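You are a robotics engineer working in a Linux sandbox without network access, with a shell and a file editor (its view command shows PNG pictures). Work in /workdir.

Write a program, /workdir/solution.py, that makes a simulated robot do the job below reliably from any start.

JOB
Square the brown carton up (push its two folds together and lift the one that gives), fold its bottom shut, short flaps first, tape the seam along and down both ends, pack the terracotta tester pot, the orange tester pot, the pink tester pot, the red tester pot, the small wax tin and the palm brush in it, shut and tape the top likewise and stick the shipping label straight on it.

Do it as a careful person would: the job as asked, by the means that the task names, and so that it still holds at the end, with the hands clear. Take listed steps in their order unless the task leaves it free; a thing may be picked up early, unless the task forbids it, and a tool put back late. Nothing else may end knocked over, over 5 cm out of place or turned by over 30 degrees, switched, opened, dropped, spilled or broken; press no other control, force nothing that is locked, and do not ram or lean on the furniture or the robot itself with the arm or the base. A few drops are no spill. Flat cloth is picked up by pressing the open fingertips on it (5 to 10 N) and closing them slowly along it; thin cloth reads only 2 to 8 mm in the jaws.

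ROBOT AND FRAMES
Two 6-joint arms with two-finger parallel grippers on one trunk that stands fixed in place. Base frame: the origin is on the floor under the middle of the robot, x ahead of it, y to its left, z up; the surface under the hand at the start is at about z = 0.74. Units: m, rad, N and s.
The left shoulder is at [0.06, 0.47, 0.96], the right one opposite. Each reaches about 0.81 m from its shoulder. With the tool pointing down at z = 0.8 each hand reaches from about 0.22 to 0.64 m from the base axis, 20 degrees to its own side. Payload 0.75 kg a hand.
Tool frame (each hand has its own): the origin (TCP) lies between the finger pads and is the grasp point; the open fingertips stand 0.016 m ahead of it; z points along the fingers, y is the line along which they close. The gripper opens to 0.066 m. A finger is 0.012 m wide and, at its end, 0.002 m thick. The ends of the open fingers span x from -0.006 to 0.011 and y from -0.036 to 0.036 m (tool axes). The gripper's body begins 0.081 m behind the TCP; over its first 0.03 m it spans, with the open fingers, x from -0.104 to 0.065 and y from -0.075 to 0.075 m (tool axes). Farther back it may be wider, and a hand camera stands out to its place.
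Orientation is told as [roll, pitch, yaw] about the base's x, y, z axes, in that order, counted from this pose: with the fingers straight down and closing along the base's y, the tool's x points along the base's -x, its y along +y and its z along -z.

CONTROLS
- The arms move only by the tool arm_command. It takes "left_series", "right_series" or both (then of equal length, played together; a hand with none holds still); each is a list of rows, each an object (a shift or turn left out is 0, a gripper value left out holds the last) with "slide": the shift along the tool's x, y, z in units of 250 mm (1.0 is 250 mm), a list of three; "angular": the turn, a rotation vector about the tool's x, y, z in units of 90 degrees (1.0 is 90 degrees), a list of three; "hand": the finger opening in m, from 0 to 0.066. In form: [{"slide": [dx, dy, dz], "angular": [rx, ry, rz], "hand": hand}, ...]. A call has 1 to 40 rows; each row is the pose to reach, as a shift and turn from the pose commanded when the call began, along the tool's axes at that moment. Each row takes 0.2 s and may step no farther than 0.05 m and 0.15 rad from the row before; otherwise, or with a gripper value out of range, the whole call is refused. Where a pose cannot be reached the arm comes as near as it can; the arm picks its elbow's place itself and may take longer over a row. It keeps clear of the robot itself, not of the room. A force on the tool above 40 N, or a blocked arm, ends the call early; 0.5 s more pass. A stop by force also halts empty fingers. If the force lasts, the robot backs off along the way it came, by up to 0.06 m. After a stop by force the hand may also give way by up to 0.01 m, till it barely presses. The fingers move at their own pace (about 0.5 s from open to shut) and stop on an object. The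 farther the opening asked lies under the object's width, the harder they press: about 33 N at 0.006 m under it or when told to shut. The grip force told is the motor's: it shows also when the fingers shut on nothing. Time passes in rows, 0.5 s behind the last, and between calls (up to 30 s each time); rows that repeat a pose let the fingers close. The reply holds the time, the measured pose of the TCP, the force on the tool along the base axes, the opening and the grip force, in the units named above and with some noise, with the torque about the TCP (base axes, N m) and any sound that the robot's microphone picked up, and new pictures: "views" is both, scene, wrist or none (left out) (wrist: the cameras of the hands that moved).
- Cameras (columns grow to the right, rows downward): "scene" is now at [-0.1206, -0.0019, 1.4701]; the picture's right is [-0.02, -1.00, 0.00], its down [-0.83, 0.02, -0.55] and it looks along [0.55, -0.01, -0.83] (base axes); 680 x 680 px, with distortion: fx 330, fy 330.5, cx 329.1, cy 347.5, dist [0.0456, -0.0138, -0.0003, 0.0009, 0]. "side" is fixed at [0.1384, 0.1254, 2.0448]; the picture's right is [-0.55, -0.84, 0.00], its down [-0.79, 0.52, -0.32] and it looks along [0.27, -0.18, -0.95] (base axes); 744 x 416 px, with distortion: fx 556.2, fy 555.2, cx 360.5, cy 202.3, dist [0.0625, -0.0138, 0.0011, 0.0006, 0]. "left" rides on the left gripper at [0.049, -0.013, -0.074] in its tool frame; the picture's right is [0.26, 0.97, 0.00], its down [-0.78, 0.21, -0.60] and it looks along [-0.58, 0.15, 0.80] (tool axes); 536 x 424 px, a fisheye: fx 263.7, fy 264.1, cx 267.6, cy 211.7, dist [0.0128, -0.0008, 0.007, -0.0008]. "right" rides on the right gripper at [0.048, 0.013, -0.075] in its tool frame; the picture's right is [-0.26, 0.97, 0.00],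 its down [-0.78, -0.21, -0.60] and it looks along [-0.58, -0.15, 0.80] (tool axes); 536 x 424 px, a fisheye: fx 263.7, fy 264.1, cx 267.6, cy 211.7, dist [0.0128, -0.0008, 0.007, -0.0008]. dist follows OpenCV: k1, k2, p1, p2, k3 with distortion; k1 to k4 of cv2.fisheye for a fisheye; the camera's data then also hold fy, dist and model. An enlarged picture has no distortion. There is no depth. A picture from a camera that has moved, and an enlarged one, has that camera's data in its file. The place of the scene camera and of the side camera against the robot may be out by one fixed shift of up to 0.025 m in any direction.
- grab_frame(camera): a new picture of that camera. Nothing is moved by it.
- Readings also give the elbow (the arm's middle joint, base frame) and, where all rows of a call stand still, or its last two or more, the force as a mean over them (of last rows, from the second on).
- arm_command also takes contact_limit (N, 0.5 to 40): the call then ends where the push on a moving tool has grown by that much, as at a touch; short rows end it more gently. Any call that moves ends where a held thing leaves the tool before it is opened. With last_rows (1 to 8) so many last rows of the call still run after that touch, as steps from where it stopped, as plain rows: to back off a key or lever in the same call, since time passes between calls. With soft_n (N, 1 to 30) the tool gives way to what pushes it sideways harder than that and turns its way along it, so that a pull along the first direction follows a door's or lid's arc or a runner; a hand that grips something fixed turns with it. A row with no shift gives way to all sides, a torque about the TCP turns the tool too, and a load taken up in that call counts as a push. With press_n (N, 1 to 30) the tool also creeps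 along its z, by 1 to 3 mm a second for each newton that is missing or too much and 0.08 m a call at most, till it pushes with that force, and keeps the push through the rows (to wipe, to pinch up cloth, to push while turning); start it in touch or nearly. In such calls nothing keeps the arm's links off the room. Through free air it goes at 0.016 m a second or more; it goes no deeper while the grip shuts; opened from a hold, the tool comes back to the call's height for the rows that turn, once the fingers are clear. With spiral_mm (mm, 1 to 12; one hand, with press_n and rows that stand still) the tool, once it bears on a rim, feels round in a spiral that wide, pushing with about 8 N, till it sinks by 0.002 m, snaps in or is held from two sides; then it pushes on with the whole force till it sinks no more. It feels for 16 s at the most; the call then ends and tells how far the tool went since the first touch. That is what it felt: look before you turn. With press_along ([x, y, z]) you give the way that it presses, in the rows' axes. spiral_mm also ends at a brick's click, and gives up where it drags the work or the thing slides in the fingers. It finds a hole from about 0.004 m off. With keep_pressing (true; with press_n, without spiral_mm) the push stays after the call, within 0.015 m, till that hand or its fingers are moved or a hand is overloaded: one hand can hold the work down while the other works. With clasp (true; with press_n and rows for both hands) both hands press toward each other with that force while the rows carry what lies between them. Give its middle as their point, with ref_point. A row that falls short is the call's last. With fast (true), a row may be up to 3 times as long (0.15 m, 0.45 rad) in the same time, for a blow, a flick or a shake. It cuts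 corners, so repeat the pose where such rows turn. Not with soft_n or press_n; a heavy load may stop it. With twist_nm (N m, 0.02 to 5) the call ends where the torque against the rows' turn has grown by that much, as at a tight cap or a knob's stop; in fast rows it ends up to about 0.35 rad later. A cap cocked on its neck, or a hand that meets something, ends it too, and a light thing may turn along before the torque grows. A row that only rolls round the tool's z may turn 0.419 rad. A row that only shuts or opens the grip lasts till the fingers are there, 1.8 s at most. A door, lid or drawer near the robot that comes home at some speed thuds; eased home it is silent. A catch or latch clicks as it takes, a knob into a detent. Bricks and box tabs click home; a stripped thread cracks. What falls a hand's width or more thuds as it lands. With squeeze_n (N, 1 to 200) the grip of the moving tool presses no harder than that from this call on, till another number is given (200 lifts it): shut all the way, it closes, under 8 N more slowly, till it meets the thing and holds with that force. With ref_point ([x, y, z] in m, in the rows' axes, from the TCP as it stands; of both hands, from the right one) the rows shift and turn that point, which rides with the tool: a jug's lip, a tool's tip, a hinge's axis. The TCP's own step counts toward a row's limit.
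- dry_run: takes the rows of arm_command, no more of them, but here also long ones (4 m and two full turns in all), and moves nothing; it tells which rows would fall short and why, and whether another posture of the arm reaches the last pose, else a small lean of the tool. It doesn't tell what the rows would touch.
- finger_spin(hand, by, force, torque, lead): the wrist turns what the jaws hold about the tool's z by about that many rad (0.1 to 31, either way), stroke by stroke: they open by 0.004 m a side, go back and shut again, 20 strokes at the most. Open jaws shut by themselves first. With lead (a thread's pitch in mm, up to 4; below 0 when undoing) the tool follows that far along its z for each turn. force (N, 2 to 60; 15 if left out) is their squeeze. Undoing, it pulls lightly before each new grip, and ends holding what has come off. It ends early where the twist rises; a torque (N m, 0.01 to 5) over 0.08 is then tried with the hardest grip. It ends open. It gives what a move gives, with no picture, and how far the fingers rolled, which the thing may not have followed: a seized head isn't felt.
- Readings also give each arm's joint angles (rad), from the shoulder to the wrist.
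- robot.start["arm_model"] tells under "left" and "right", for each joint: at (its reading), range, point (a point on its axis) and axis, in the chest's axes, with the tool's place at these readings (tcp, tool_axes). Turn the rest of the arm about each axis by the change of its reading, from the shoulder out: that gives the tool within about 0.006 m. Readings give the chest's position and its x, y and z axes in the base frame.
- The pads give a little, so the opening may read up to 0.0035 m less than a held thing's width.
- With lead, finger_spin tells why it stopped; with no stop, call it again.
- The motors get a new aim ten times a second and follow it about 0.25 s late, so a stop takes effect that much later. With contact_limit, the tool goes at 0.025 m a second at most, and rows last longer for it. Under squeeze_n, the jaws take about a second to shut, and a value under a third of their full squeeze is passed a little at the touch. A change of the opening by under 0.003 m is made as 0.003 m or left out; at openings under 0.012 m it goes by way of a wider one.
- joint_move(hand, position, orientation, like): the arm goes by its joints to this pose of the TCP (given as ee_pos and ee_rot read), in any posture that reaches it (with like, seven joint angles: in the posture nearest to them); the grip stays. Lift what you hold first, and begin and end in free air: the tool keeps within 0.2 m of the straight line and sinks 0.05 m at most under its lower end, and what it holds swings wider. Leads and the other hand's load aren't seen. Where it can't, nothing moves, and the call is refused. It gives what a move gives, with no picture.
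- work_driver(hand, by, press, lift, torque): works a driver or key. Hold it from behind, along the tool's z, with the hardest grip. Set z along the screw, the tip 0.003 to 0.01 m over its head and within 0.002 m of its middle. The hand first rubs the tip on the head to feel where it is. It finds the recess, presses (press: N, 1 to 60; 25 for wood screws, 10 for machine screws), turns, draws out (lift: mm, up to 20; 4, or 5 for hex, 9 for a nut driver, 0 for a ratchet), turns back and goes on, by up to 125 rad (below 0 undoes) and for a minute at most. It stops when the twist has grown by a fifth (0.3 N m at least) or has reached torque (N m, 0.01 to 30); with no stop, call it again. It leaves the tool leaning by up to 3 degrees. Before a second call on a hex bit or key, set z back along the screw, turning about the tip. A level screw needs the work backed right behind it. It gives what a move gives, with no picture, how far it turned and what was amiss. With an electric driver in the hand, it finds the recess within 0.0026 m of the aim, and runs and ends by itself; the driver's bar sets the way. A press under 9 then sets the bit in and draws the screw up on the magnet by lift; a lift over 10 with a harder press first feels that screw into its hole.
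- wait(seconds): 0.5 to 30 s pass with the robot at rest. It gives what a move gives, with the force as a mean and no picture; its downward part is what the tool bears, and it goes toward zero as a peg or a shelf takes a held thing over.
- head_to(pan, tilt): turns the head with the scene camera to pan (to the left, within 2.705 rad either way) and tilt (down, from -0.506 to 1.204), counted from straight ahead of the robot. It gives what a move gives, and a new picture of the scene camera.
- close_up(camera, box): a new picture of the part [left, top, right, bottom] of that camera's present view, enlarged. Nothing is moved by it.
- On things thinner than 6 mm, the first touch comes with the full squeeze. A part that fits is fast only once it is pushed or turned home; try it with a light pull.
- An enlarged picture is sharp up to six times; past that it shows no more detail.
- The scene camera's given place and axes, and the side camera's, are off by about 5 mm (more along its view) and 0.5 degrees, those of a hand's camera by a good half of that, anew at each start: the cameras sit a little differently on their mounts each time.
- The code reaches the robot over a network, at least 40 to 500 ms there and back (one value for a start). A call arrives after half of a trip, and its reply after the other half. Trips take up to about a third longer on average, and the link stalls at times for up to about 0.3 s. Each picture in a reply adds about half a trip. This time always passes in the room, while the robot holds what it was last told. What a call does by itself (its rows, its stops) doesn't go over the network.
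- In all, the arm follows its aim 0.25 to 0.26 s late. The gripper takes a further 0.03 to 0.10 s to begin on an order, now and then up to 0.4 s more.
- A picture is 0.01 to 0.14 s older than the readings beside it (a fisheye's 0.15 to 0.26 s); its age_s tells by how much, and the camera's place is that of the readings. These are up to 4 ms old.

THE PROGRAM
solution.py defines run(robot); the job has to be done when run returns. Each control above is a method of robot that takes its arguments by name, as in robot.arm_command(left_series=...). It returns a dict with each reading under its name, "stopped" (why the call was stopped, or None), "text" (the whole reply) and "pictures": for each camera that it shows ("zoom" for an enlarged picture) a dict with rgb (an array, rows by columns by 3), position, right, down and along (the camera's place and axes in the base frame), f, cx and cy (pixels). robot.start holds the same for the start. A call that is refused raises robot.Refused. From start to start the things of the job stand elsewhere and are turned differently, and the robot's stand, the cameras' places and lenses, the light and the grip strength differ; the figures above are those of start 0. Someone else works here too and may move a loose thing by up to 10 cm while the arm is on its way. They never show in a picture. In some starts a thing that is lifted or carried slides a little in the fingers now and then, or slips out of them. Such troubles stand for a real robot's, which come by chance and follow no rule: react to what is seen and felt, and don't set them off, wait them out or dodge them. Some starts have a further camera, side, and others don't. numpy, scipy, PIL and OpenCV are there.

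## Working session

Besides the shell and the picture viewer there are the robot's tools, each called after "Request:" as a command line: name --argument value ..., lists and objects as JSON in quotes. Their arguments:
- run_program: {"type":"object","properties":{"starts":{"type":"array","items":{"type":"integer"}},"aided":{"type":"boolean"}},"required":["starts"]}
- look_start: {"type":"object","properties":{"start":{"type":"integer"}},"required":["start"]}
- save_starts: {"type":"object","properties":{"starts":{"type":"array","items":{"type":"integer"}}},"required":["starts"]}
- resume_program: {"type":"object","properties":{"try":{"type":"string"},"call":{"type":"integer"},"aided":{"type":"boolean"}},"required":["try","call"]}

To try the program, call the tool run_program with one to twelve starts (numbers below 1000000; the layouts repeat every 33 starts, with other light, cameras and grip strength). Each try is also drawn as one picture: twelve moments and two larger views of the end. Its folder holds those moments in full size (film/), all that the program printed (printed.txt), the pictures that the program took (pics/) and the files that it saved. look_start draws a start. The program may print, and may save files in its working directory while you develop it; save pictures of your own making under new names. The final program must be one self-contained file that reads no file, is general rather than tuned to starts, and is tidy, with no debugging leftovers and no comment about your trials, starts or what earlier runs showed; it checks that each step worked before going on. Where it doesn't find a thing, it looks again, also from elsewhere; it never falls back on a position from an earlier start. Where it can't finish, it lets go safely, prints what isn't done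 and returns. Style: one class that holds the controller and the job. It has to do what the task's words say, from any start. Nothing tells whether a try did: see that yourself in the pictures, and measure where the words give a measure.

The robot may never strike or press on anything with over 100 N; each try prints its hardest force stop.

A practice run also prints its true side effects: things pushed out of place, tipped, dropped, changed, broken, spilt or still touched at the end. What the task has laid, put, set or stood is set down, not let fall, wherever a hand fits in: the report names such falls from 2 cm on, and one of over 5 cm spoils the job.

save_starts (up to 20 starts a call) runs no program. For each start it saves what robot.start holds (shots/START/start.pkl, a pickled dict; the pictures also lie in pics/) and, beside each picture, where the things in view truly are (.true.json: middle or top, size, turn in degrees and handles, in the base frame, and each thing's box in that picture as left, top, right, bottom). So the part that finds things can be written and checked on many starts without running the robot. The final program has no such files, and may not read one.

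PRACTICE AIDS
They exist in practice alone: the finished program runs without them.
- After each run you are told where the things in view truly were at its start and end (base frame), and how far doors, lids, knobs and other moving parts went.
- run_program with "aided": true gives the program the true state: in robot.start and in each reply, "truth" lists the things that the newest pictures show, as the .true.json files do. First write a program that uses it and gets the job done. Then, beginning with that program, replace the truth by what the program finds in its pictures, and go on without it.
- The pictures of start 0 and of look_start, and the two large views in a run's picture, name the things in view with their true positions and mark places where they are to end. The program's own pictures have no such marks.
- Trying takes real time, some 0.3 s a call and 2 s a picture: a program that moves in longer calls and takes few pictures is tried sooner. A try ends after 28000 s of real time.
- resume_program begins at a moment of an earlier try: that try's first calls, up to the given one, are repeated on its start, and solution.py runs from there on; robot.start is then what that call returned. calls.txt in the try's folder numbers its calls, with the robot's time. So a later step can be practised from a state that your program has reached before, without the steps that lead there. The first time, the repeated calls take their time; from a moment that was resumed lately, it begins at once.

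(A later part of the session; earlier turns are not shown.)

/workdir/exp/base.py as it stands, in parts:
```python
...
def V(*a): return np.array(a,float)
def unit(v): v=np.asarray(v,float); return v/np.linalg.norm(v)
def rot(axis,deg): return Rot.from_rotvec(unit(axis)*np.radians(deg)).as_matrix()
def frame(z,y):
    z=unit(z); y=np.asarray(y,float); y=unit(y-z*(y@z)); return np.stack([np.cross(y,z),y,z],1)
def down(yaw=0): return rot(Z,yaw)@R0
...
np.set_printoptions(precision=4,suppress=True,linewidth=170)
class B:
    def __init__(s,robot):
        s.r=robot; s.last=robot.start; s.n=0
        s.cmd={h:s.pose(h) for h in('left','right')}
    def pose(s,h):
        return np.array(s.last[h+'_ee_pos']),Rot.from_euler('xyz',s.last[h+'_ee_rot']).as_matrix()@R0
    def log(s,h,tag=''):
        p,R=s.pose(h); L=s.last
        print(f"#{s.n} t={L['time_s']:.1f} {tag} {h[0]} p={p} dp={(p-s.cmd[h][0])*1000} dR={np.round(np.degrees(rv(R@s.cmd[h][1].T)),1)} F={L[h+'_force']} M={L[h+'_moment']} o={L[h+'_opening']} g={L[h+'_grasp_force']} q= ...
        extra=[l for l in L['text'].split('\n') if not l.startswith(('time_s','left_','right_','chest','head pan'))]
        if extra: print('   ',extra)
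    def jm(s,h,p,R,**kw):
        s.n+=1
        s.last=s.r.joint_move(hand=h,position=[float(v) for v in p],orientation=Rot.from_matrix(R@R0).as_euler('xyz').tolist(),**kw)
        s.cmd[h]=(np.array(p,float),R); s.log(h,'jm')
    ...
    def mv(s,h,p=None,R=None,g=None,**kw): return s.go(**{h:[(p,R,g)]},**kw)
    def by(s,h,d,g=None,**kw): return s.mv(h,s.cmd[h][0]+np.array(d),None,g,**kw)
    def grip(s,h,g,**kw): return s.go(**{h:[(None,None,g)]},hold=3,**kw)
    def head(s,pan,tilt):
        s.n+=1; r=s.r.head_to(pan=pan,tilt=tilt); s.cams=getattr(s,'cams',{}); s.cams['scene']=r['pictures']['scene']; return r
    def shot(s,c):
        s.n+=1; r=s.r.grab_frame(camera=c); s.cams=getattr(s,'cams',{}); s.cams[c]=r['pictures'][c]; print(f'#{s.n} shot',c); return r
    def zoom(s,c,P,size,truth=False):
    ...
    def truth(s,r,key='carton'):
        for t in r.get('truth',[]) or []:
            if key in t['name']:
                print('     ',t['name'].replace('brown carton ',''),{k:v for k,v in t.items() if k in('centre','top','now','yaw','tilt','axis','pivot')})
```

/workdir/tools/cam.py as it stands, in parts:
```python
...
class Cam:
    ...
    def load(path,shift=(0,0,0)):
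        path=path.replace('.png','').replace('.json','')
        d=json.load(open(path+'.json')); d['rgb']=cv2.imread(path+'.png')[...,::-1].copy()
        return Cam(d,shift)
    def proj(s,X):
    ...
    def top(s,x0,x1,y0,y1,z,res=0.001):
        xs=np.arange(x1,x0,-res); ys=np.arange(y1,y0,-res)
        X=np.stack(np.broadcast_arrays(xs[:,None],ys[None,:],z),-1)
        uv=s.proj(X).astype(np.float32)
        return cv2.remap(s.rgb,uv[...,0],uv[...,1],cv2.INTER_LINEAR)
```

```bash
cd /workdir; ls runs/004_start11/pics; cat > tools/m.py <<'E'
#!/usr/bin/env python3
"""m.py RUN [ids...] [-c cols] [-s size] : montage of pictures -> tmp/m.png"""
import sys,glob,cv2,numpy as np,os
a=sys.argv[1:]; cols=3; size=520; out='tmp/m.png'; kind=''
for f in('-c','-s','-o','-k'):
    if f in a:
        i=a.index(f); v=a[i+1]; del a[i:i+2]
        if f=='-c': cols=int(v)
        elif f=='-s': size=int(v)
        elif f=='-k': kind=v
        else: out=v
d=sorted(glob.glob('runs/*'))[-1] if a[0]=='last' else glob.glob(f'runs/{int(a[0]):03d}_*')[0]
fs=sorted(glob.glob(d+'/pics/*.png'),key=lambda f:int(os.path.basename(f).split('_')[0]))
num=lambda f:int(os.path.basename(f).split('_')[0])
if len(a)>1:
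    sel=[]
    for x in a[1:]:
        lo,hi=(x.split('-')+[x])[:2] if '-' in x else (x,x)
        sel+=[f for f in fs if int(lo)<=num(f)<=int(hi)]
    fs=sel
else: fs=[f for f in fs if num(f)>0]
if kind: fs=[f for f in fs if any(k in os.path.basename(f) for k in kind.split(','))]
ims=[]
for f in fs:
    im=cv2.imread(f); h,w=im.shape[:2]; k=size/max(h,w); im=cv2.resize(im,(int(w*k),int(h*k)),interpolation=cv2.INTER_AREA)
    im=(255*(im/255.)**0.8).astype(np.uint8)
    c=np.zeros((size,size,3),np.uint8); c[:im.shape[0],:im.shape[1]]=im
    cv2.putText(c,os.path.basename(f)[:-4],(4,18),0,0.6,(0,255,255),2); ims.append(c)
while len(ims)%cols: ims.append(ims[0]*0)
cv2.imwrite(out,np.vstack([np.hstack(ims[i:i+cols]) for i in range(0,len(ims),cols)])); print(d,len(fs))
E
chmod +x tools/m.py; tools/m.py 4 -k zoom -s 536
```

```text
000_left.json
000_left.png
000_right.json
000_right.png
000_scene.json
000_scene.png
000_side.json
000_side.png
003_scene.json
003_scene.png
004_zoom.json
004_zoom.png
005_side.json
005_side.png
006_zoom.json
006_zoom.png
008_right.json
008_right.png
009_zoom.json
009_zoom.png
012_right.json
012_right.png
013_zoom.json
013_zoom.png
015_right.json
015_right.png
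016_zoom.json
016_zoom.png
021_right.json
021_right.png
022_zoom.json
022_zoom.png
runs/004_start11 6
```

View /workdir/tmp/m.png

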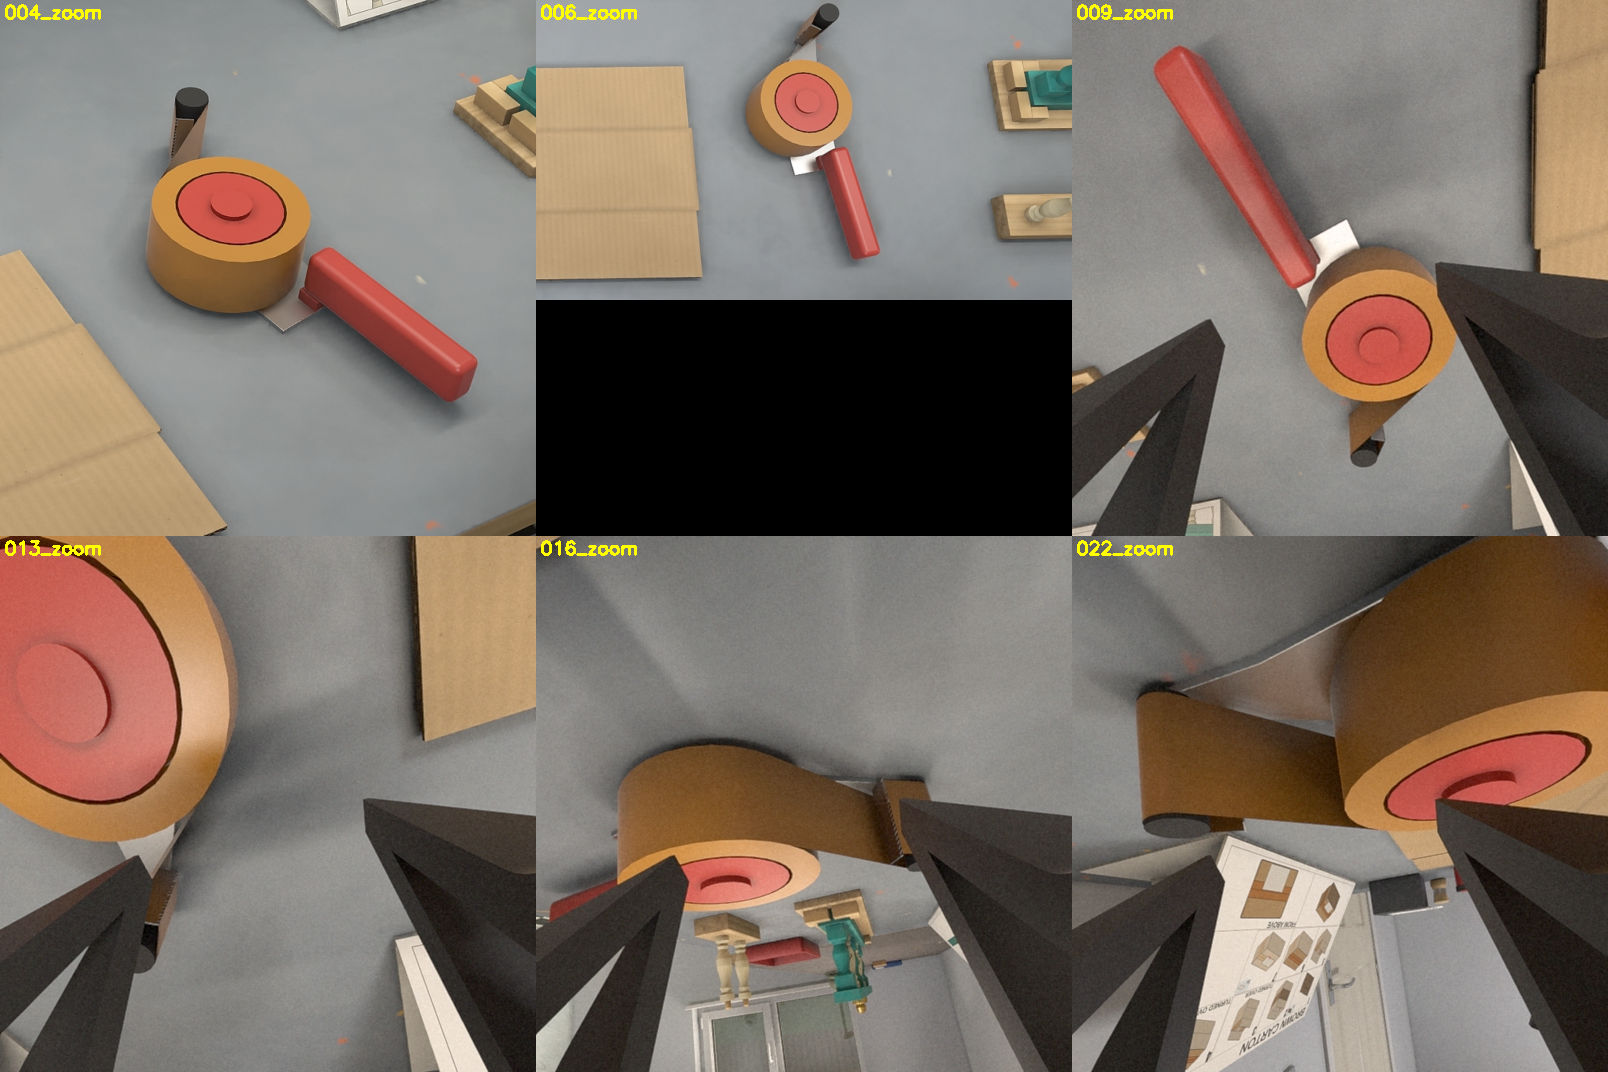

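```bash
cd /workdir; cat runs/004_start11/calls.txt | tr '\n' ';'; cat > tmp/t.py <<'E'
import sys; sys.path.insert(0,'tools')
from cam import *
ims=[]
for f in ('004_zoom','006_zoom','009_zoom'):
    c=Cam.load('runs/004_start11/pics/'+f)
    im=c.top(0.28,0.66,-0.70,-0.46,0.793,0.0005)
    for i in range(0,im.shape[0],40): im[i,:]=im[i,:]*0.7
    for i in range(0,im.shape[1],40): im[:,i]=im[:,i]*0.7
    ims.append(im)
cv2.imwrite('tmp/a.png',np.hstack(ims)[...,::-1])
E
python3 tmp/t.py; grep -l "tape gun" shots/*/pics/*.true.json | head; python3 - <<'E'
import json,glob
for f in sorted(glob.glob('/workdir/shots/*/pics/*.true.json')):
    for t in json.load(open(f))['things']:
        if 'gun' in t['name']: print(f,t)
E
```

```text
1 1.9 s joint_move;2 4.7 s joint_move;3 6.3 s head_to;4 6.7 s close_up;5 7.3 s grab_frame;6 7.7 s close_up;7 10.2 s arm_command;8 10.6 s grab_frame;9 11.0 s close_up;10 13.0 s arm_command;11 13.3 s grab_frame;12 13.8 s close_up;13 17.6 s arm_command;14 17.9 s grab_frame;15 18.3 s close_up;16 22.1 s arm_command;17 25.7 s arm_command;18 26.0 s grab_frame;19 26.4 s close_up;20 30.2 s arm_command;
```

View /workdir/tmp/a.png

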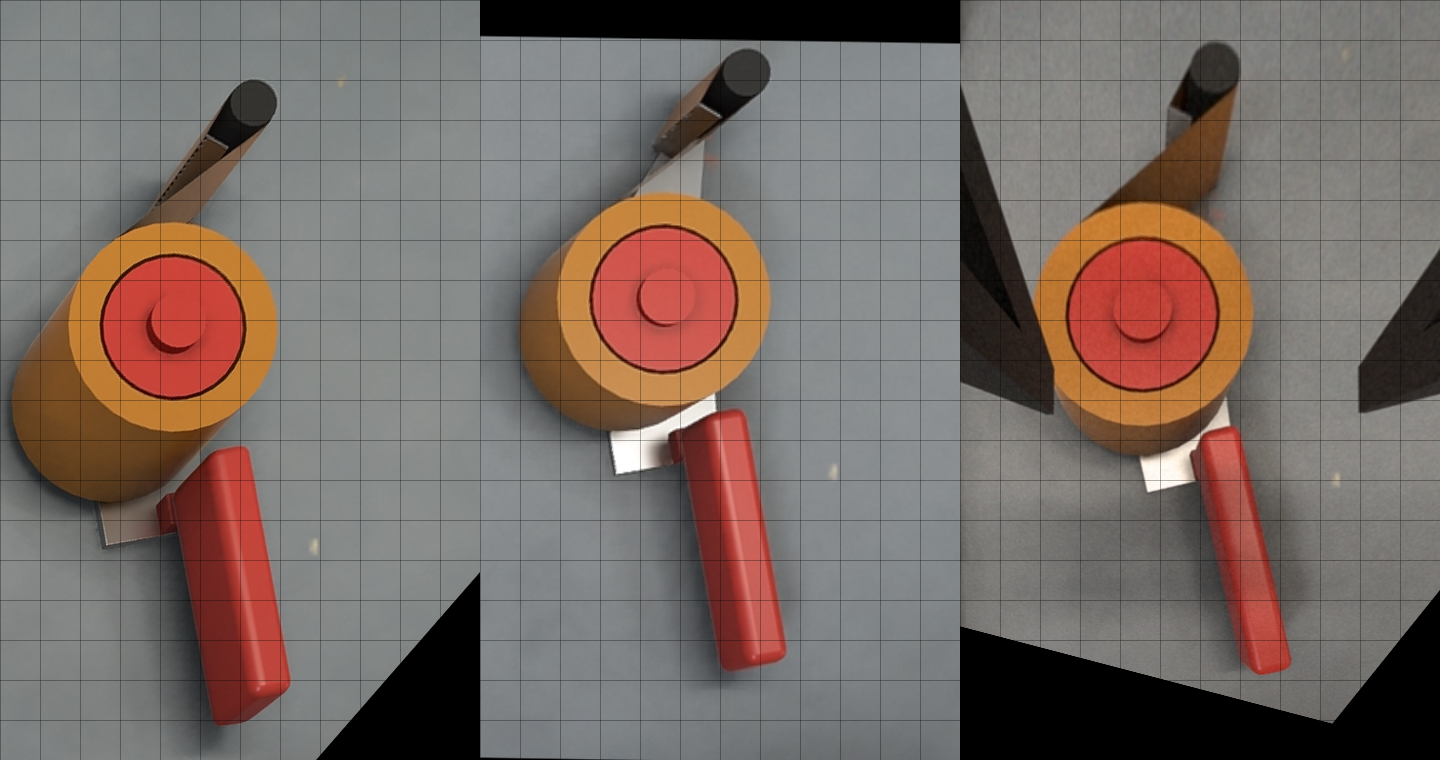

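```bash
cd /workdir
cat > exp/e2.py <<'E'
def run(robot):
    b=B(robot)
    b.head(-0.25,0.8)
    t=np.radians(38)
    RL=frame([0,-np.sin(t),-np.cos(t)],[-1,0,0])
    if RL[2,0]>0: RL=frame(RL[:,2],[1,0,0])
    print(RL)
    t=np.radians(50)
    RR=frame([0,np.sin(t),-np.cos(t)],[0,0,1])
    print(RR)
    b.jm('left',[0.43,-0.01,0.85],RL)
    b.jm('right',[0.43,-0.47,0.87],RR)
    b.mv('left',[0.43,-0.022,0.78],g=0.04)
    for z in (0.77,0.76,0.75,0.74):
        b.mv('left',[0.43,-0.022,z])
    b.mv('right',[0.43,-0.435,0.80])
    for z in (0.785,0.775,0.765):
        b.mv('right',[0.43,-0.435,z])
    C=[0.43,-0.23,0.80]
    b.zoom('scene',C,0.6,True)
    b.shot('right');b.shot('left')
    b.mv('right',[0.43,-0.42,0.772],v=0.05)
    b.mv('right',[0.43,-0.40,0.772],v=0.05)
    b.zoom('scene',C,0.6,True)
    b.shot('right');b.shot('left')
E
cat exp/base.py exp/e2.py > solution.py
```

```text
(no output)
```

Request:
run_program --starts '[11]' --aided true

```text
start 11: the program ran to its end; ended at 22 s after 20 calls; force stops 2, the hardest at 44 N; side effects: kit carton left is still touched; picture: runs/005_start11/film.png
truly, at the start (base frame, m): brown carton middle [0.43, -0.155, 0.742], turned -90.0 degrees; terracotta tester pot middle [0.287, 0.023, 0.766], turned -173.0 degrees; brown carton inside top [0.385, -0.155, 0.823], turned -90.0 degrees; orange tester pot middle [0.375, 0.084, 0.766], turned -106.0 degrees; pink tester pot middle [0.312, 0.179, 0.766], turned -93.0 degrees; red tester pot middle [0.478, 0.029, 0.766], turned -67.0 degrees; small wax tin middle [0.36, 0.007, 0.754], turned -111.0 degrees; palm brush middle [0.536, 0.181, 0.771], turned 161.0 degrees; shipping label middle [0.59, 0.075, 0.815], turned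 -90.0 degrees; brown carton left wall middle [0.43, -0.125, 0.748], turned to 2.0 degrees (shut 90.0, open 0.0); brown carton left bottom flap middle [0.343, -0.125, 0.748], turned to 0.0 degrees (shut 90.0, open 0.0); brown carton front bottom flap middle [0.339, -0.155, 0.742], turned to 0.0 degrees (shut 90.0, open 0.0); brown carton back wall middle [0.43, -0.315, 0.751], turned to 178.0 degrees (shut 90.0, open 0.0); brown carton back bottom flap middle [0.339, -0.315, 0.751], turned to 0.0 degrees (shut 90.0, open 0.0); brown carton left top flap middle [0.517, -0.125, 0.748], turned to 0.0 degrees (shut 90.0, open 0.0); brown carton front top flap middle [0.521, -0.155, 0.742], turned to 0.0 degrees (shut 90.0, open 0.0)
truly, at the end (base frame, m): brown carton middle [0.43, -0.156, 0.742], turned -90.0 degrees; terracotta tester pot middle [0.287, 0.023, 0.766], turned -173.0 degrees; brown carton inside top [0.386, -0.156, 0.823], turned -90.0 degrees; orange tester pot middle [0.375, 0.084, 0.766], turned -106.0 degrees; pink tester pot middle [0.312, 0.179, 0.766], turned -93.0 degrees; red tester pot middle [0.5, 0.029, 0.762], turned -51.0 degrees; small wax tin middle [0.36, 0.007, 0.754], turned -111.0 degrees; palm brush middle [0.536, 0.181, 0.771], turned 161.0 degrees; shipping label middle [0.59, 0.075, 0.815], turned -90.0 degrees; brown carton right wall middle [0.43, -0.346, 0.745], turned to 2.0 degrees (shut 90.0, open 0.0); brown carton left wall middle [0.43, -0.125, 0.748], turned to 2.0 degrees (shut 90.0, open 0.0); brown carton back wall middle [0.43, -0.315, 0.751], turned to 178.0 degrees (shut 90.0, open 0.0); brown carton right top flap middle [0.518, -0.346, 0.745], turned to -0.0 degrees (shut 90.0, open 0.0); brown carton left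 bottom flap middle [0.343, -0.125, 0.748], turned to 0.0 degrees (shut 90.0, open 0.0); brown carton right bottom flap middle [0.343, -0.345, 0.745], turned to -0.0 degrees (shut 90.0, open 0.0); brown carton left top flap middle [0.518, -0.126, 0.748], turned to 0.0 degrees (shut 90.0, open 0.0)
truly, parts that move: brown carton left wall turns from 90 (shut) to 0 (open) degrees: 2 at the start, 2 to 2 on the way, 2 at the end; brown carton left bottom flap turns from 90 (shut) to 0 (open) degrees: 0 at the start, 0 to 0 on the way, 0 at the end; brown carton front bottom flap turns from 90 (shut) to 0 (open) degrees: 0 at the start, 0 to 0 on the way, 0 at the end; brown carton back wall turns from 90 (shut) to 0 (open) degrees: 178 at the start, 178 to 178 on the way, 178 at the end; brown carton back bottom flap turns from 90 (shut) to 0 (open) degrees: 0 at the start, 0 to 0 on the way, 0 at the end; brown carton left top flap turns from 90 (shut) to 0 (open) degrees: 0 at the start, 0 to 0 on the way, 0 at the end; brown carton front top flap turns from 90 (shut) to 0 (open) degrees: 0 at the start, 0 to 0 on the way, 0 at the end; brown carton back top flap turns from 90 (shut) to 0 (open) degrees: 0 at the start, 0 to 0 on the way, 0 at the end
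{'top': [0.386, -0.155, 0.823], 'yaw': -90.0}
      left wall {'centre': [0.43, -0.125, 0.748], 'axis': [-1.0, 0.0, 0.0], 'pivot': [0.43, -0.205, 0.749], 'now': 2.0}
      left bottom flap {'centre': [0.343, -0.125, 0.748], 'axis': [0.0, -1.0, 0.04], 'pivot': [0.384, -0.125, 0.748], 'now': 0.0}
      back wall {'centre': [0.43, -0.315, 0.751], 'axis': [-1.0, 0.0, 0.0], 'pivot': [0.43, -0.425, 0.749], 'now': 178.0}
      left top flap {'centre': [0.518, -0.125, 0.748], 'axis': [0.0, 1.0, -0.04], 'pivot': [0.477, -0.125, 0.748], 'now': 0.0}
      front bottom flap {'centre': [0.339, -0.155, 0.742], 'axis': [0.0, 1.0, 0.0], 'pivot': [0.38, -0.155, 0.742], 'now': 0.0}
      right bottom flap {'centre': [0.343, -0.345, 0.745], 'axis': [0.0, 1.0, -0.03], 'pivot': [0.383, -0.345, 0.745], 'now': -0.0}
#14 shot right
#15 shot left
#16 t=19.2  r p=[ 0.4439 -0.4379  0.7876] dp=[ 13.9 -17.9  15.6] dR=[-1.4 -4.6 -2.2] F=[-4.1, -7.0, 26.0] M=[-3.33, -0.18, -0.98] o=0.0659 g=0.2 q=[-0.31  0.62  0.    1.95  0.99  1.08 -1.03] 
    ["right joints allow a turn about the tool's z of: [4.014, -1.92]", 'stops so far: 2, the hardest at 44 N']
#17 t=20.4  r p=[ 0.4354 -0.4151  0.7748] dp=[  5.4 -15.1   2.8] dR=[-0.9 -2.8 -1.3] F=[0.4, -9.7, 8.5] M=[-0.43, 0.26, 0.24] o=0.0655 g=0.1 q=[-0.26  0.64  0.    1.97  1.02  1.05 -1.03] 
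    ["right joints allow a turn about the tool's z of: [4.014, -1.92]", 'stops so far: 2, the hardest at 44 N']
#18 zoom scene
      brown carton {'centre': [0.43, -0.156, 0.742], 'yaw': -90.0, 'tilt': 0}
      inside {'top': [0.386, -0.156, 0.823], 'yaw': -90.0}
      right wall {'centre': [0.43, -0.346, 0.745], 'axis': [-1.0, 0.0, 0.0], 'pivot': [0.43, -0.266, 0.743], 'now': 2.0}
      left wall {'centre': [0.43, -0.125, 0.748], 'axis': [-1.0, 0.0, 0.0], 'pivot': [0.43, -0.205, 0.749], 'now': 2.0}
      back wall {'centre': [0.43, -0.315, 0.751], 'axis': [-1.0, 0.0, 0.0], 'pivot': [0.43, -0.425, 0.749], 'now': 178.0}
      right top flap {'centre': [0.518, -0.346, 0.745], 'axis': [0.0, -1.0, 0.03], 'pivot': [0.477, -0.346, 0.745], 'now': -0.0}
      left bottom flap {'centre': [0.343, -0.125, 0.748], 'axis': [0.0, -1.0, 0.03], 'pivot': [0.384, -0.125, 0.748], 'now': 0.0}
      right bottom flap {'centre': [0.343, -0.345, 0.745], 'axis': [0.0, 1.0, -0.03], 'pivot': [0.383, -0.346, 0.745], 'now': -0.0}
      left top flap {'centre': [0.518, -0.126, 0.748], 'axis': [0.0, 1.0, -0.03], 'pivot': [0.477, -0.126, 0.748], 'now': 0.0}
#19 shot right
#20 shot left
```

```bash
cd /workdir; grep '^#' runs/005_start11/printed.txt | cut -c1-210; tools/m.py last -c 3 -s 500 13-30
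```

```text
#2 t=4.1 jm l p=[ 0.4261 -0.0098  0.8436] dp=[-3.9  0.2 -6.4] dR=[ 0.5  0.6 -0.4] F=[1.3, -2.0, 3.1] M=[0.15, 0.11, -0.01] o=0.0659 g=0.1 q=[ 0.77  0.75  0.    1.3   0.71  0.75 -1.25] 
#3 t=6.3 jm r p=[ 0.429  -0.4694  0.8676] dp=[-1.   0.6 -2.4] dR=[-0.3  0.5  0.4] F=[1.4, -0.9, 1.9] M=[-0.02, 0.14, 0.05] o=0.0659 g=0.1 q=[-0.39  0.45  0.    1.88  0.8   1.34 -0.81] 
#4 t=7.5  l p=[ 0.4243 -0.0205  0.7784] dp=[-5.7  1.5 -1.6] dR=[ 0.5  0.5 -0.2] F=[-6.6, 6.2, 8.8] M=[0.26, -0.22, 0.04] o=0.04 g=0.0 q=[ 0.79  0.89  0.    1.27  0.8   0.65 -1.35] 
#5 t=8.6  l p=[ 0.4246 -0.0263  0.7767] dp=[-5.4 -4.3  6.7] dR=[-0.4 -0.2 -0.6] F=[-6.6, 4.8, 13.2] M=[0.49, -0.41, 0.06] o=0.0396 g=0.0 q=[ 0.79  0.9   0.    1.26  0.82  0.64 -1.38] 
#6 t=9.6  l p=[ 0.4245 -0.0326  0.7746] dp=[ -5.5 -10.6  14.6] dR=[-1.2 -1.1 -1.2] F=[-7.1, 4.6, 18.2] M=[0.79, -0.75, 0.19] o=0.0392 g=0.0 q=[ 0.8   0.92  0.    1.24  0.84  0.63 -1.41] 
#7 t=10.6  l p=[ 0.4266 -0.0367  0.7746] dp=[ -3.4 -14.7  24.6] dR=[-1.9 -1.9 -1.3] F=[-7.5, 3.9, 20.9] M=[0.98, -0.9, 0.17] o=0.0392 g=0.0 q=[ 0.8   0.92  0.    1.23  0.86  0.62 -1.43] 
#8 t=11.9  l p=[ 0.4231 -0.0401  0.7668] dp=[ -6.9 -18.1  26.8] dR=[-2.2 -1.3 -1.4] F=[-0.7, 0.4, 3.4] M=[-0.03, 0.24, 0.0] o=0.04 g=0.0 q=[ 0.81  0.94  0.    1.22  0.88  0.62 -1.44] STOP stopped in row 1 (left
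#9 t=13.2  r p=[ 0.4295 -0.4365  0.802 ] dp=[-0.5 -1.5  2. ] dR=[-0.5  0.3  0.2] F=[1.1, -1.3, 1.8] M=[-0.01, 0.15, 0.04] o=0.0659 g=0.0 q=[-0.31  0.59  0.    1.94  0.9   1.17 -0.92] 
#10 t=14.2  r p=[ 0.4283 -0.436   0.7913] dp=[-1.7 -1.   6.3] dR=[-0.4  0.4  0.1] F=[-8.1, 1.2, 16.7] M=[-1.76, -0.09, -0.55] o=0.0659 g=0.1 q=[-0.31  0.62  0.    1.94  0.92  1.15 -0.95] 
#11 t=15.2  r p=[ 0.4325 -0.4366  0.7906] dp=[ 2.5 -1.6 15.6] dR=[-0.3 -0.7 -0.1] F=[-13.0, 2.0, 30.4] M=[-3.33, -0.33, -0.97] o=0.0659 g=0.0 q=[-0.31  0.62  0.    1.93  0.93  1.14 -0.97] 
#12 t=16.4  r p=[ 0.4393 -0.4378  0.7903] dp=[ 9.3 -2.8 25.3] dR=[-0.6 -2.3 -0.1] F=[-1.5, 0.0, 1.5] M=[-0.13, -0.06, -0.07] o=0.0659 g=0.1 q=[-0.31  0.62  0.    1.92  0.94  1.14 -0.98] STOP stopped in row 1 (r
#13 zoom scene
#14 shot right
#15 shot left
#16 t=19.2  r p=[ 0.4439 -0.4379  0.7876] dp=[ 13.9 -17.9  15.6] dR=[-1.4 -4.6 -2.2] F=[-4.1, -7.0, 26.0] M=[-3.33, -0.18, -0.98] o=0.0659 g=0.2 q=[-0.31  0.62  0.    1.95  0.99  1.08 -1.03] 
#17 t=20.4  r p=[ 0.4354 -0.4151  0.7748] dp=[  5.4 -15.1   2.8] dR=[-0.9 -2.8 -1.3] F=[0.4, -9.7, 8.5] M=[-0.43, 0.26, 0.24] o=0.0655 g=0.1 q=[-0.26  0.64  0.    1.97  1.02  1.05 -1.03] 
#18 zoom scene
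#19 shot right
#20 shot left
runs/005_start11 6
```

View /workdir/tmp/m.png

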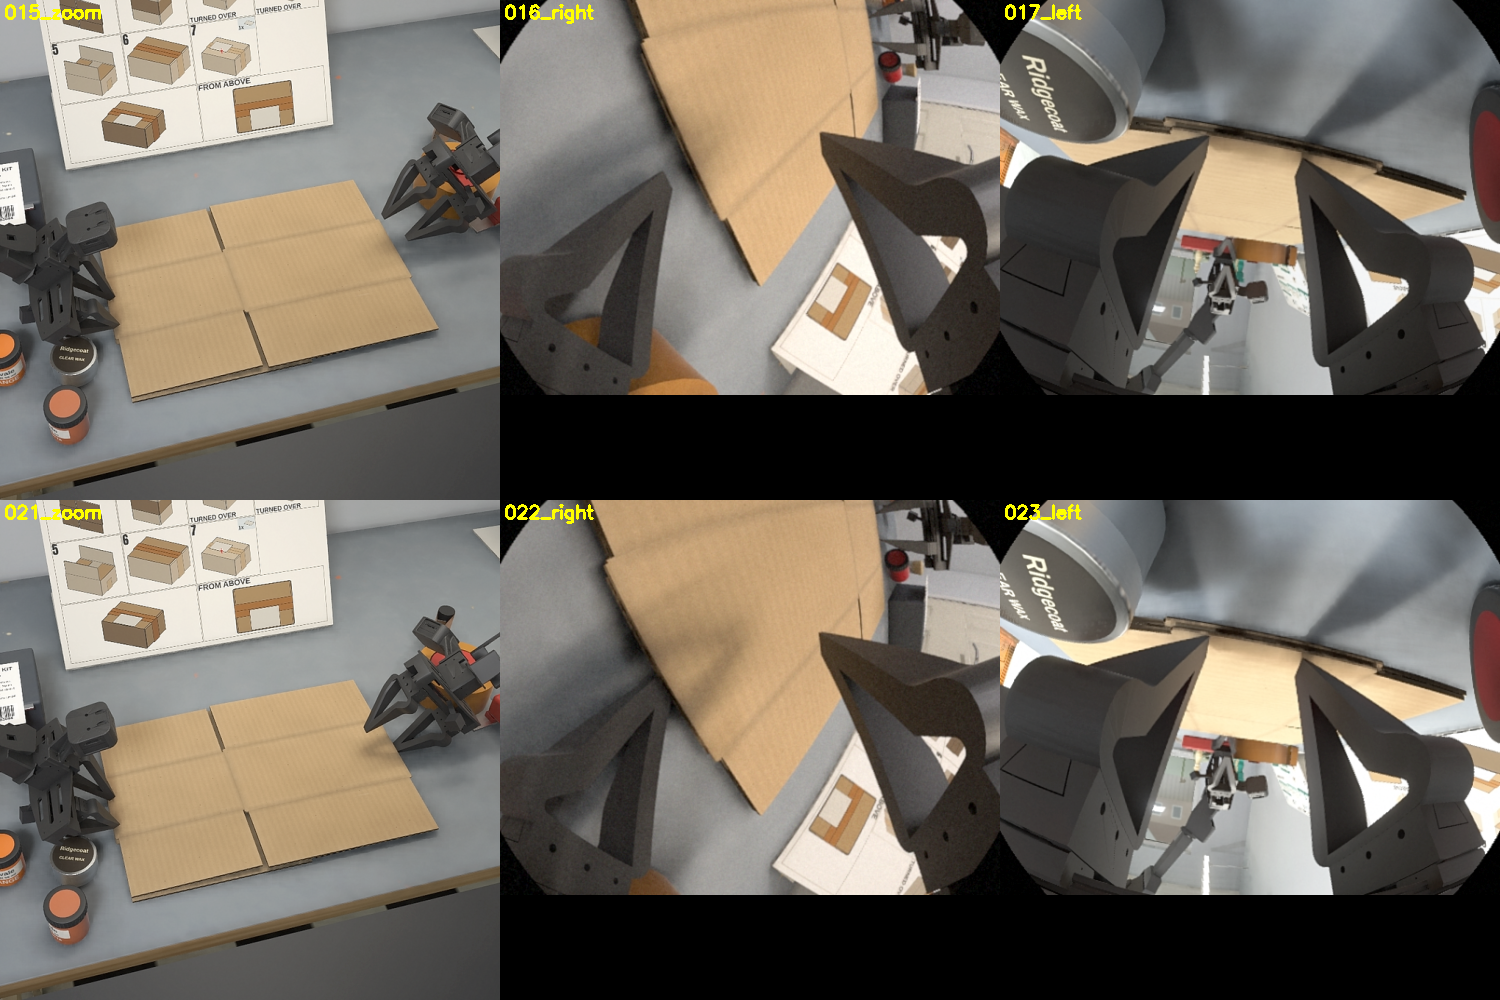

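```bash
cd /workdir; python3 - <<'E'
import re
s=open('exp/base.py').read()
s=s.replace("class B:\n","_LOG=[]\ndef print(*a):\n    with open('log.txt','a') as f: f.write(' '.join(str(x) for x in a)+'\\n')\nclass B:\n")
s=s.replace("if not l.startswith(('time_s','left_','right_','chest','head pan'))","if not l.startswith(('time_s','left_','right_','chest','head pan','left joints','right joints','stops so'))")
s=s.replace("""        for t in r.get('truth',[]) or []:
            if key in t['name']:
                print('     ',t['name'].replace('brown carton ',''),{k:v for k,v in t.items() if k in('centre','top','now','yaw','tilt','axis','pivot')})
""","""        T={t['name'].replace('brown carton ',''):t for t in r.get('truth',[]) or []}
        s.T=T
        print('     ',' | '.join(f"{n} {t.get('centre',t.get('top'))} y{t.get('yaw')} t{t.get('tilt')}" for n,t in T.items() if n in('brown carton','inside','red tape gun')))
        print('     ',' | '.join(f"{n.replace(' flap','').replace('bottom','B').replace('top','T')} {t['now']:.0f}" for n,t in sorted(T.items()) if 'now' in t))
""")
s=s.replace(" q={np.round(L[h+'_joint angles'],2)}","")
open('exp/base.py','w').write(s)
E
cat > exp/e3.py <<'E'
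def run(robot):
    b=B(robot)
    b.jm('left',[0.25,0.40,1.05],down())
    r=b.head(-0.3,0.7)
    c=r['pictures']['scene']['position']
    P=V(0.33,-0.2,0.98)
    a=unit(P+V(0,0,0.05)-c)
    zz=unit(-Z+a*(a@Z))
    for y in (np.cross(a,zz),a):
        R=frame(zz,y)
        if R[1,1]<0 and abs(R[1,1])>0.5: R=frame(zz,-y)
        b.jm('right',P,R)
        for g in (0.066,0.0):
            b.grip('right',g)
            b.zoom('scene',P-0.07*zz,0.3)
            print('POSE',json.dumps([b.pose('right')[0].tolist(),b.pose('right')[1].tolist()]))
    b.head(0,1.1)
    b.shot('side')
E
cat exp/base.py exp/e3.py > solution.py
```

```text
(no output)
```

Request:
run_program --starts '[11]'

```text
start 11: the program ran to its end; ended at 19 s after 14 calls; force stops 0; side effects: none; picture: runs/006_start11/film.png
truly, at the start (base frame, m): brown carton middle [0.43, -0.155, 0.742], turned -90.0 degrees; terracotta tester pot middle [0.287, 0.023, 0.766], turned -173.0 degrees; brown carton inside top [0.385, -0.155, 0.823], turned -90.0 degrees; orange tester pot middle [0.375, 0.084, 0.766], turned -106.0 degrees; pink tester pot middle [0.312, 0.179, 0.766], turned -93.0 degrees; red tester pot middle [0.478, 0.029, 0.766], turned -67.0 degrees; small wax tin middle [0.36, 0.007, 0.754], turned -111.0 degrees; palm brush middle [0.536, 0.181, 0.771], turned 161.0 degrees; shipping label middle [0.59, 0.075, 0.815], turned -90.0 degrees; brown carton left wall middle [0.43, -0.125, 0.748], turned to 2.0 degrees (shut 90.0, open 0.0); brown carton left bottom flap middle [0.343, -0.125, 0.748], turned to 0.0 degrees (shut 90.0, open 0.0); brown carton front bottom flap middle [0.339, -0.155, 0.742], turned to 0.0 degrees (shut 90.0, open 0.0); brown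 carton back wall middle [0.43, -0.315, 0.751], turned to 178.0 degrees (shut 90.0, open 0.0); brown carton back bottom flap middle [0.339, -0.315, 0.751], turned to 0.0 degrees (shut 90.0, open 0.0); brown carton left top flap middle [0.517, -0.125, 0.748], turned to 0.0 degrees (shut 90.0, open 0.0); brown carton front top flap middle [0.521, -0.155, 0.742], turned to 0.0 degrees (shut 90.0, open 0.0)
truly, at the end (base frame, m): brown carton middle [0.43, -0.155, 0.742], turned -90.0 degrees; terracotta tester pot middle [0.287, 0.023, 0.766], turned -173.0 degrees; brown carton inside top [0.385, -0.155, 0.823], turned -90.0 degrees; orange tester pot middle [0.375, 0.084, 0.766], turned -106.0 degrees; pink tester pot middle [0.312, 0.179, 0.766], turned -93.0 degrees; red tester pot middle [0.478, 0.029, 0.766], turned -67.0 degrees; small wax tin middle [0.36, 0.007, 0.754], turned -111.0 degrees; palm brush middle [0.536, 0.181, 0.771], turned 161.0 degrees; shipping label middle [0.59, 0.075, 0.815], turned -90.0 degrees; brown carton front bottom flap middle [0.339, -0.155, 0.742], turned to 0.0 degrees (shut 90.0, open 0.0); brown carton left bottom flap middle [0.343, -0.125, 0.748], turned to 0.0 degrees (shut 90.0, open 0.0); brown carton back bottom flap middle [0.339, -0.315, 0.751], turned to 0.0 degrees (shut 90.0, open 0.0); brown carton left wall middle [0.43, -0.125, 0.748], turned to 2.0 degrees (shut 90.0, open 0.0); brown carton back wall middle [0.43, -0.315, 0.751], turned to 178.0 degrees (shut 90.0, open 0.0); brown carton left top flap middle [0.517, -0.125, 0.748], turned to 0.0 degrees (shut 90.0, open 0.0); brown carton front top flap middle [0.521, -0.155, 0.742], turned to 0.0 degrees (shut 90.0, open 0.0)
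truly, parts that move: brown carton left wall turns from 90 (shut) to 0 (open) degrees: 2 at the start, 2 to 2 on the way, 2 at the end; brown carton left bottom flap turns from 90 (shut) to 0 (open) degrees: 0 at the start, 0 to 0 on the way, 0 at the end; brown carton front bottom flap turns from 90 (shut) to 0 (open) degrees: 0 at the start, 0 to 0 on the way, 0 at the end; brown carton back wall turns from 90 (shut) to 0 (open) degrees: 178 at the start, 178 to 178 on the way, 178 at the end; brown carton back bottom flap turns from 90 (shut) to 0 (open) degrees: 0 at the start, 0 to 0 on the way, 0 at the end; brown carton left top flap turns from 90 (shut) to 0 (open) degrees: 0 at the start, 0 to 0 on the way, 0 at the end; brown carton front top flap turns from 90 (shut) to 0 (open) degrees: 0 at the start, 0 to 0 on the way, 0 at the end
```

```bash
cd /workdir; ls runs/006_start11 runs/006_start11/pics | tr '\n' ' '; cat > tmp/t.py <<'E'
import sys,glob; sys.path.insert(0,'tools')
from cam import *
d='runs/006_start11/'
poses=[json.loads(l[5:]) for l in open(d+'log.txt') if l.startswith('POSE')]
ims=[]
for k,(f,(p,R)) in enumerate(zip(sorted(glob.glob(d+'pics/*zoom.png')),poses)):
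    c=Cam.load(f); p=np.array(p); R=np.array(R)
    a=np.arange(-0.12,0.12,0.0004); z=np.arange(-0.23,0.04,0.0004)
    ax=R[:,1] if k<2 else R[:,0]
    X=p+a[None,:,None]*ax+z[:,None,None]*R[:,2]
    uv=c.proj(X).astype(np.float32); im=cv2.remap(c.rgb,uv[...,0],uv[...,1],cv2.INTER_LINEAR)
    im=(255*(im/255.)**0.6).astype(np.uint8)
    for i in range(25,im.shape[0],50): im[i,:]=(255,255,0) if i==575 else im[i,:]*0.7
    for i in range(0,im.shape[1],50): im[:,i]=(255,255,0) if i==300 else im[:,i]*0.7
    ims.append(im)
cv2.imwrite('tmp/a.png',np.vstack([np.hstack(ims[:2]),np.hstack(ims[2:])])[...,::-1])
E
python3 tmp/t.py
```

```text
runs/006_start11: calls.txt film film.png log.txt pics printed.txt solution.py  runs/006_start11/pics: 000_left.json 000_left.png 000_right.json 000_right.png 000_scene.json 000_scene.png 000_side.json 000_side.png 002_scene.json 002_scene.png 005_zoom.json 005_zoom.png 008_zoom.json 008_zoom.png 011_zoom.json 011_zoom.png 014_zoom.json 014_zoom.png 015_scene.json 015_scene.png 016_side.json 016_side.png 
```

View /workdir/tmp/a.png

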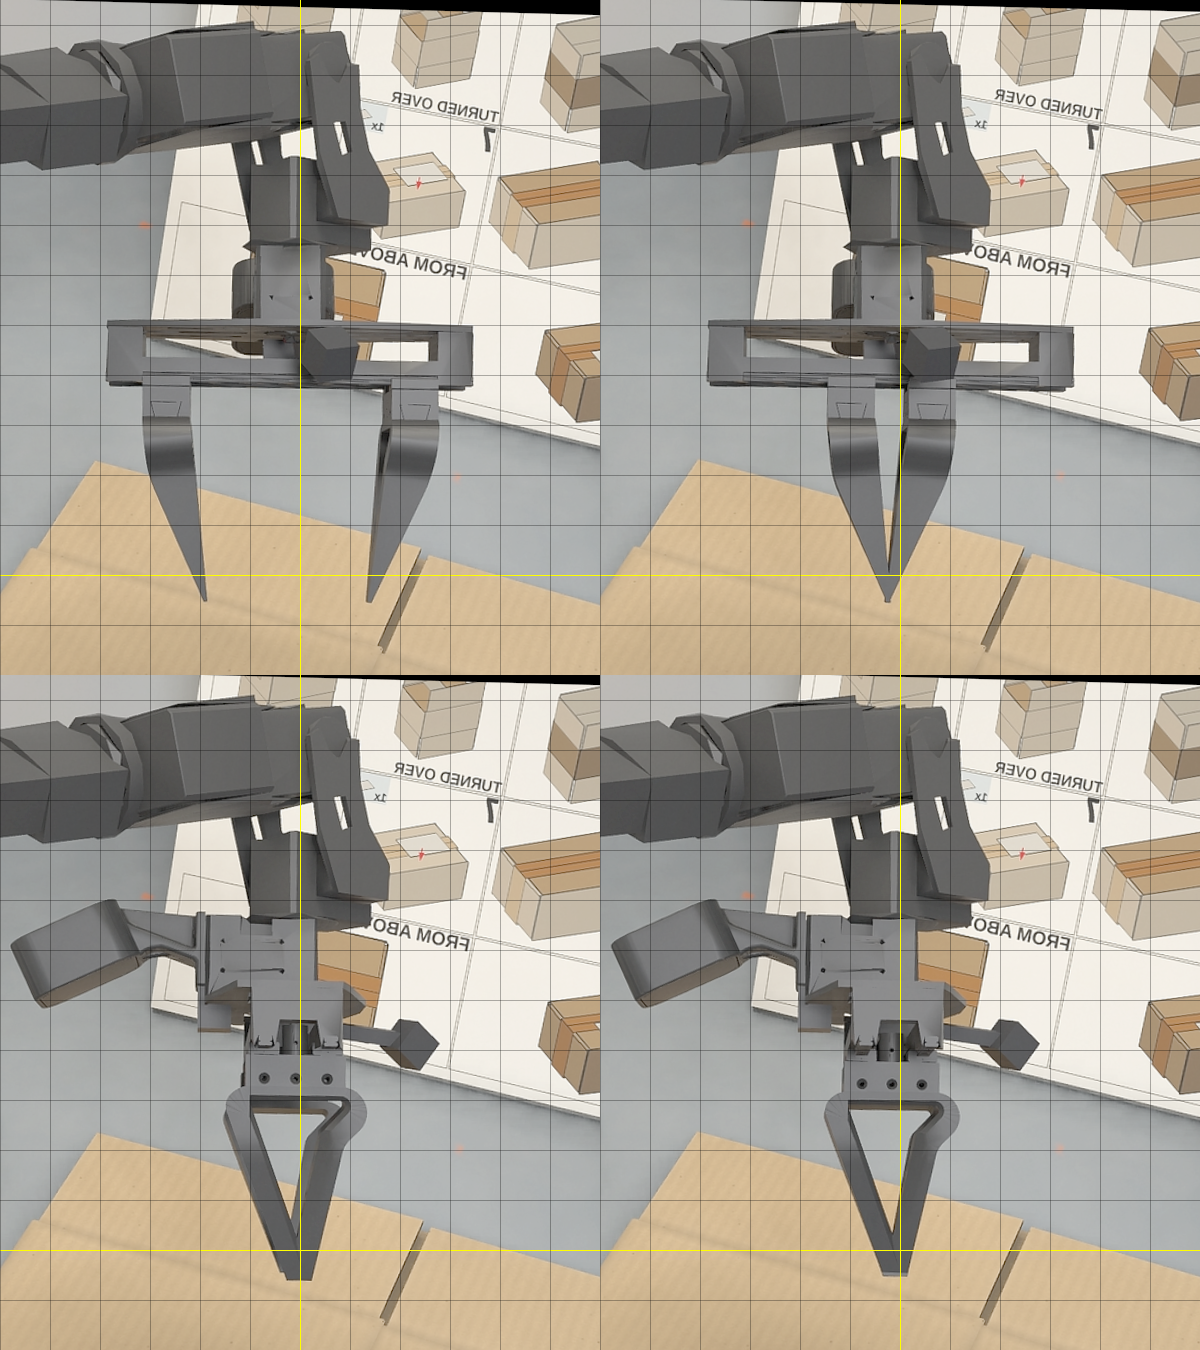

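```bash
cd /workdir
cat > exp/e4.py <<'E'
def run(robot):
    b=B(robot)
    b.jm('left',[0.25,0.40,1.05],down())
    b.head(-0.4,0.75)
    G=rot(Z,10); o=V(0.497,-0.550,0)
    al=np.radians(30)
    R=frame(G@V(np.sin(al),0,-np.cos(al)),G@Y)
    tip=o+G@V(-0.078,-0.021,0.750)
    p=tip-0.016*R[:,2]
    b.jm('right',p+V(0,0,0.12),R)
    b.mv('right',p-0.04*R[:,2]+V(0,0,0.02),g=0.05)
    b.shot('right')
    b.mv('right',p+V(0,0,0.004),v=0.08)
    b.shot('right')
    b.grip('right',0.0)
    b.shot('right')
    b.zoom('scene',[0.45,-0.55,0.8],0.45,True)
    b.by('right',[0,0,0.12],v=0.08)
    b.shot('right')
    b.zoom('scene',[0.45,-0.55,0.87],0.45,True)
    # gun frame in tool
    Rg=R.T@G; 
    # gun pointing down, travel toward -x
    th=np.radians(60)
    m=unit([-0.5,-0.86,0]); u=m*np.cos(th)+Z*np.sin(th); bb=m*np.sin(th)-Z*np.cos(th)
    Gw=np.stack([-u,-bb,np.cross(u,bb)],1)
    b.mv('right',[0.36,-0.42,1.05],None)
    b.mv('right',[0.40,-0.30,1.03],Gw@Rg.T)
    b.shot('right')
    b.zoom('scene',[0.42,-0.25,0.95],0.5,True)
E
cat exp/base.py exp/e4.py > solution.py
```

```text
(no output)
```

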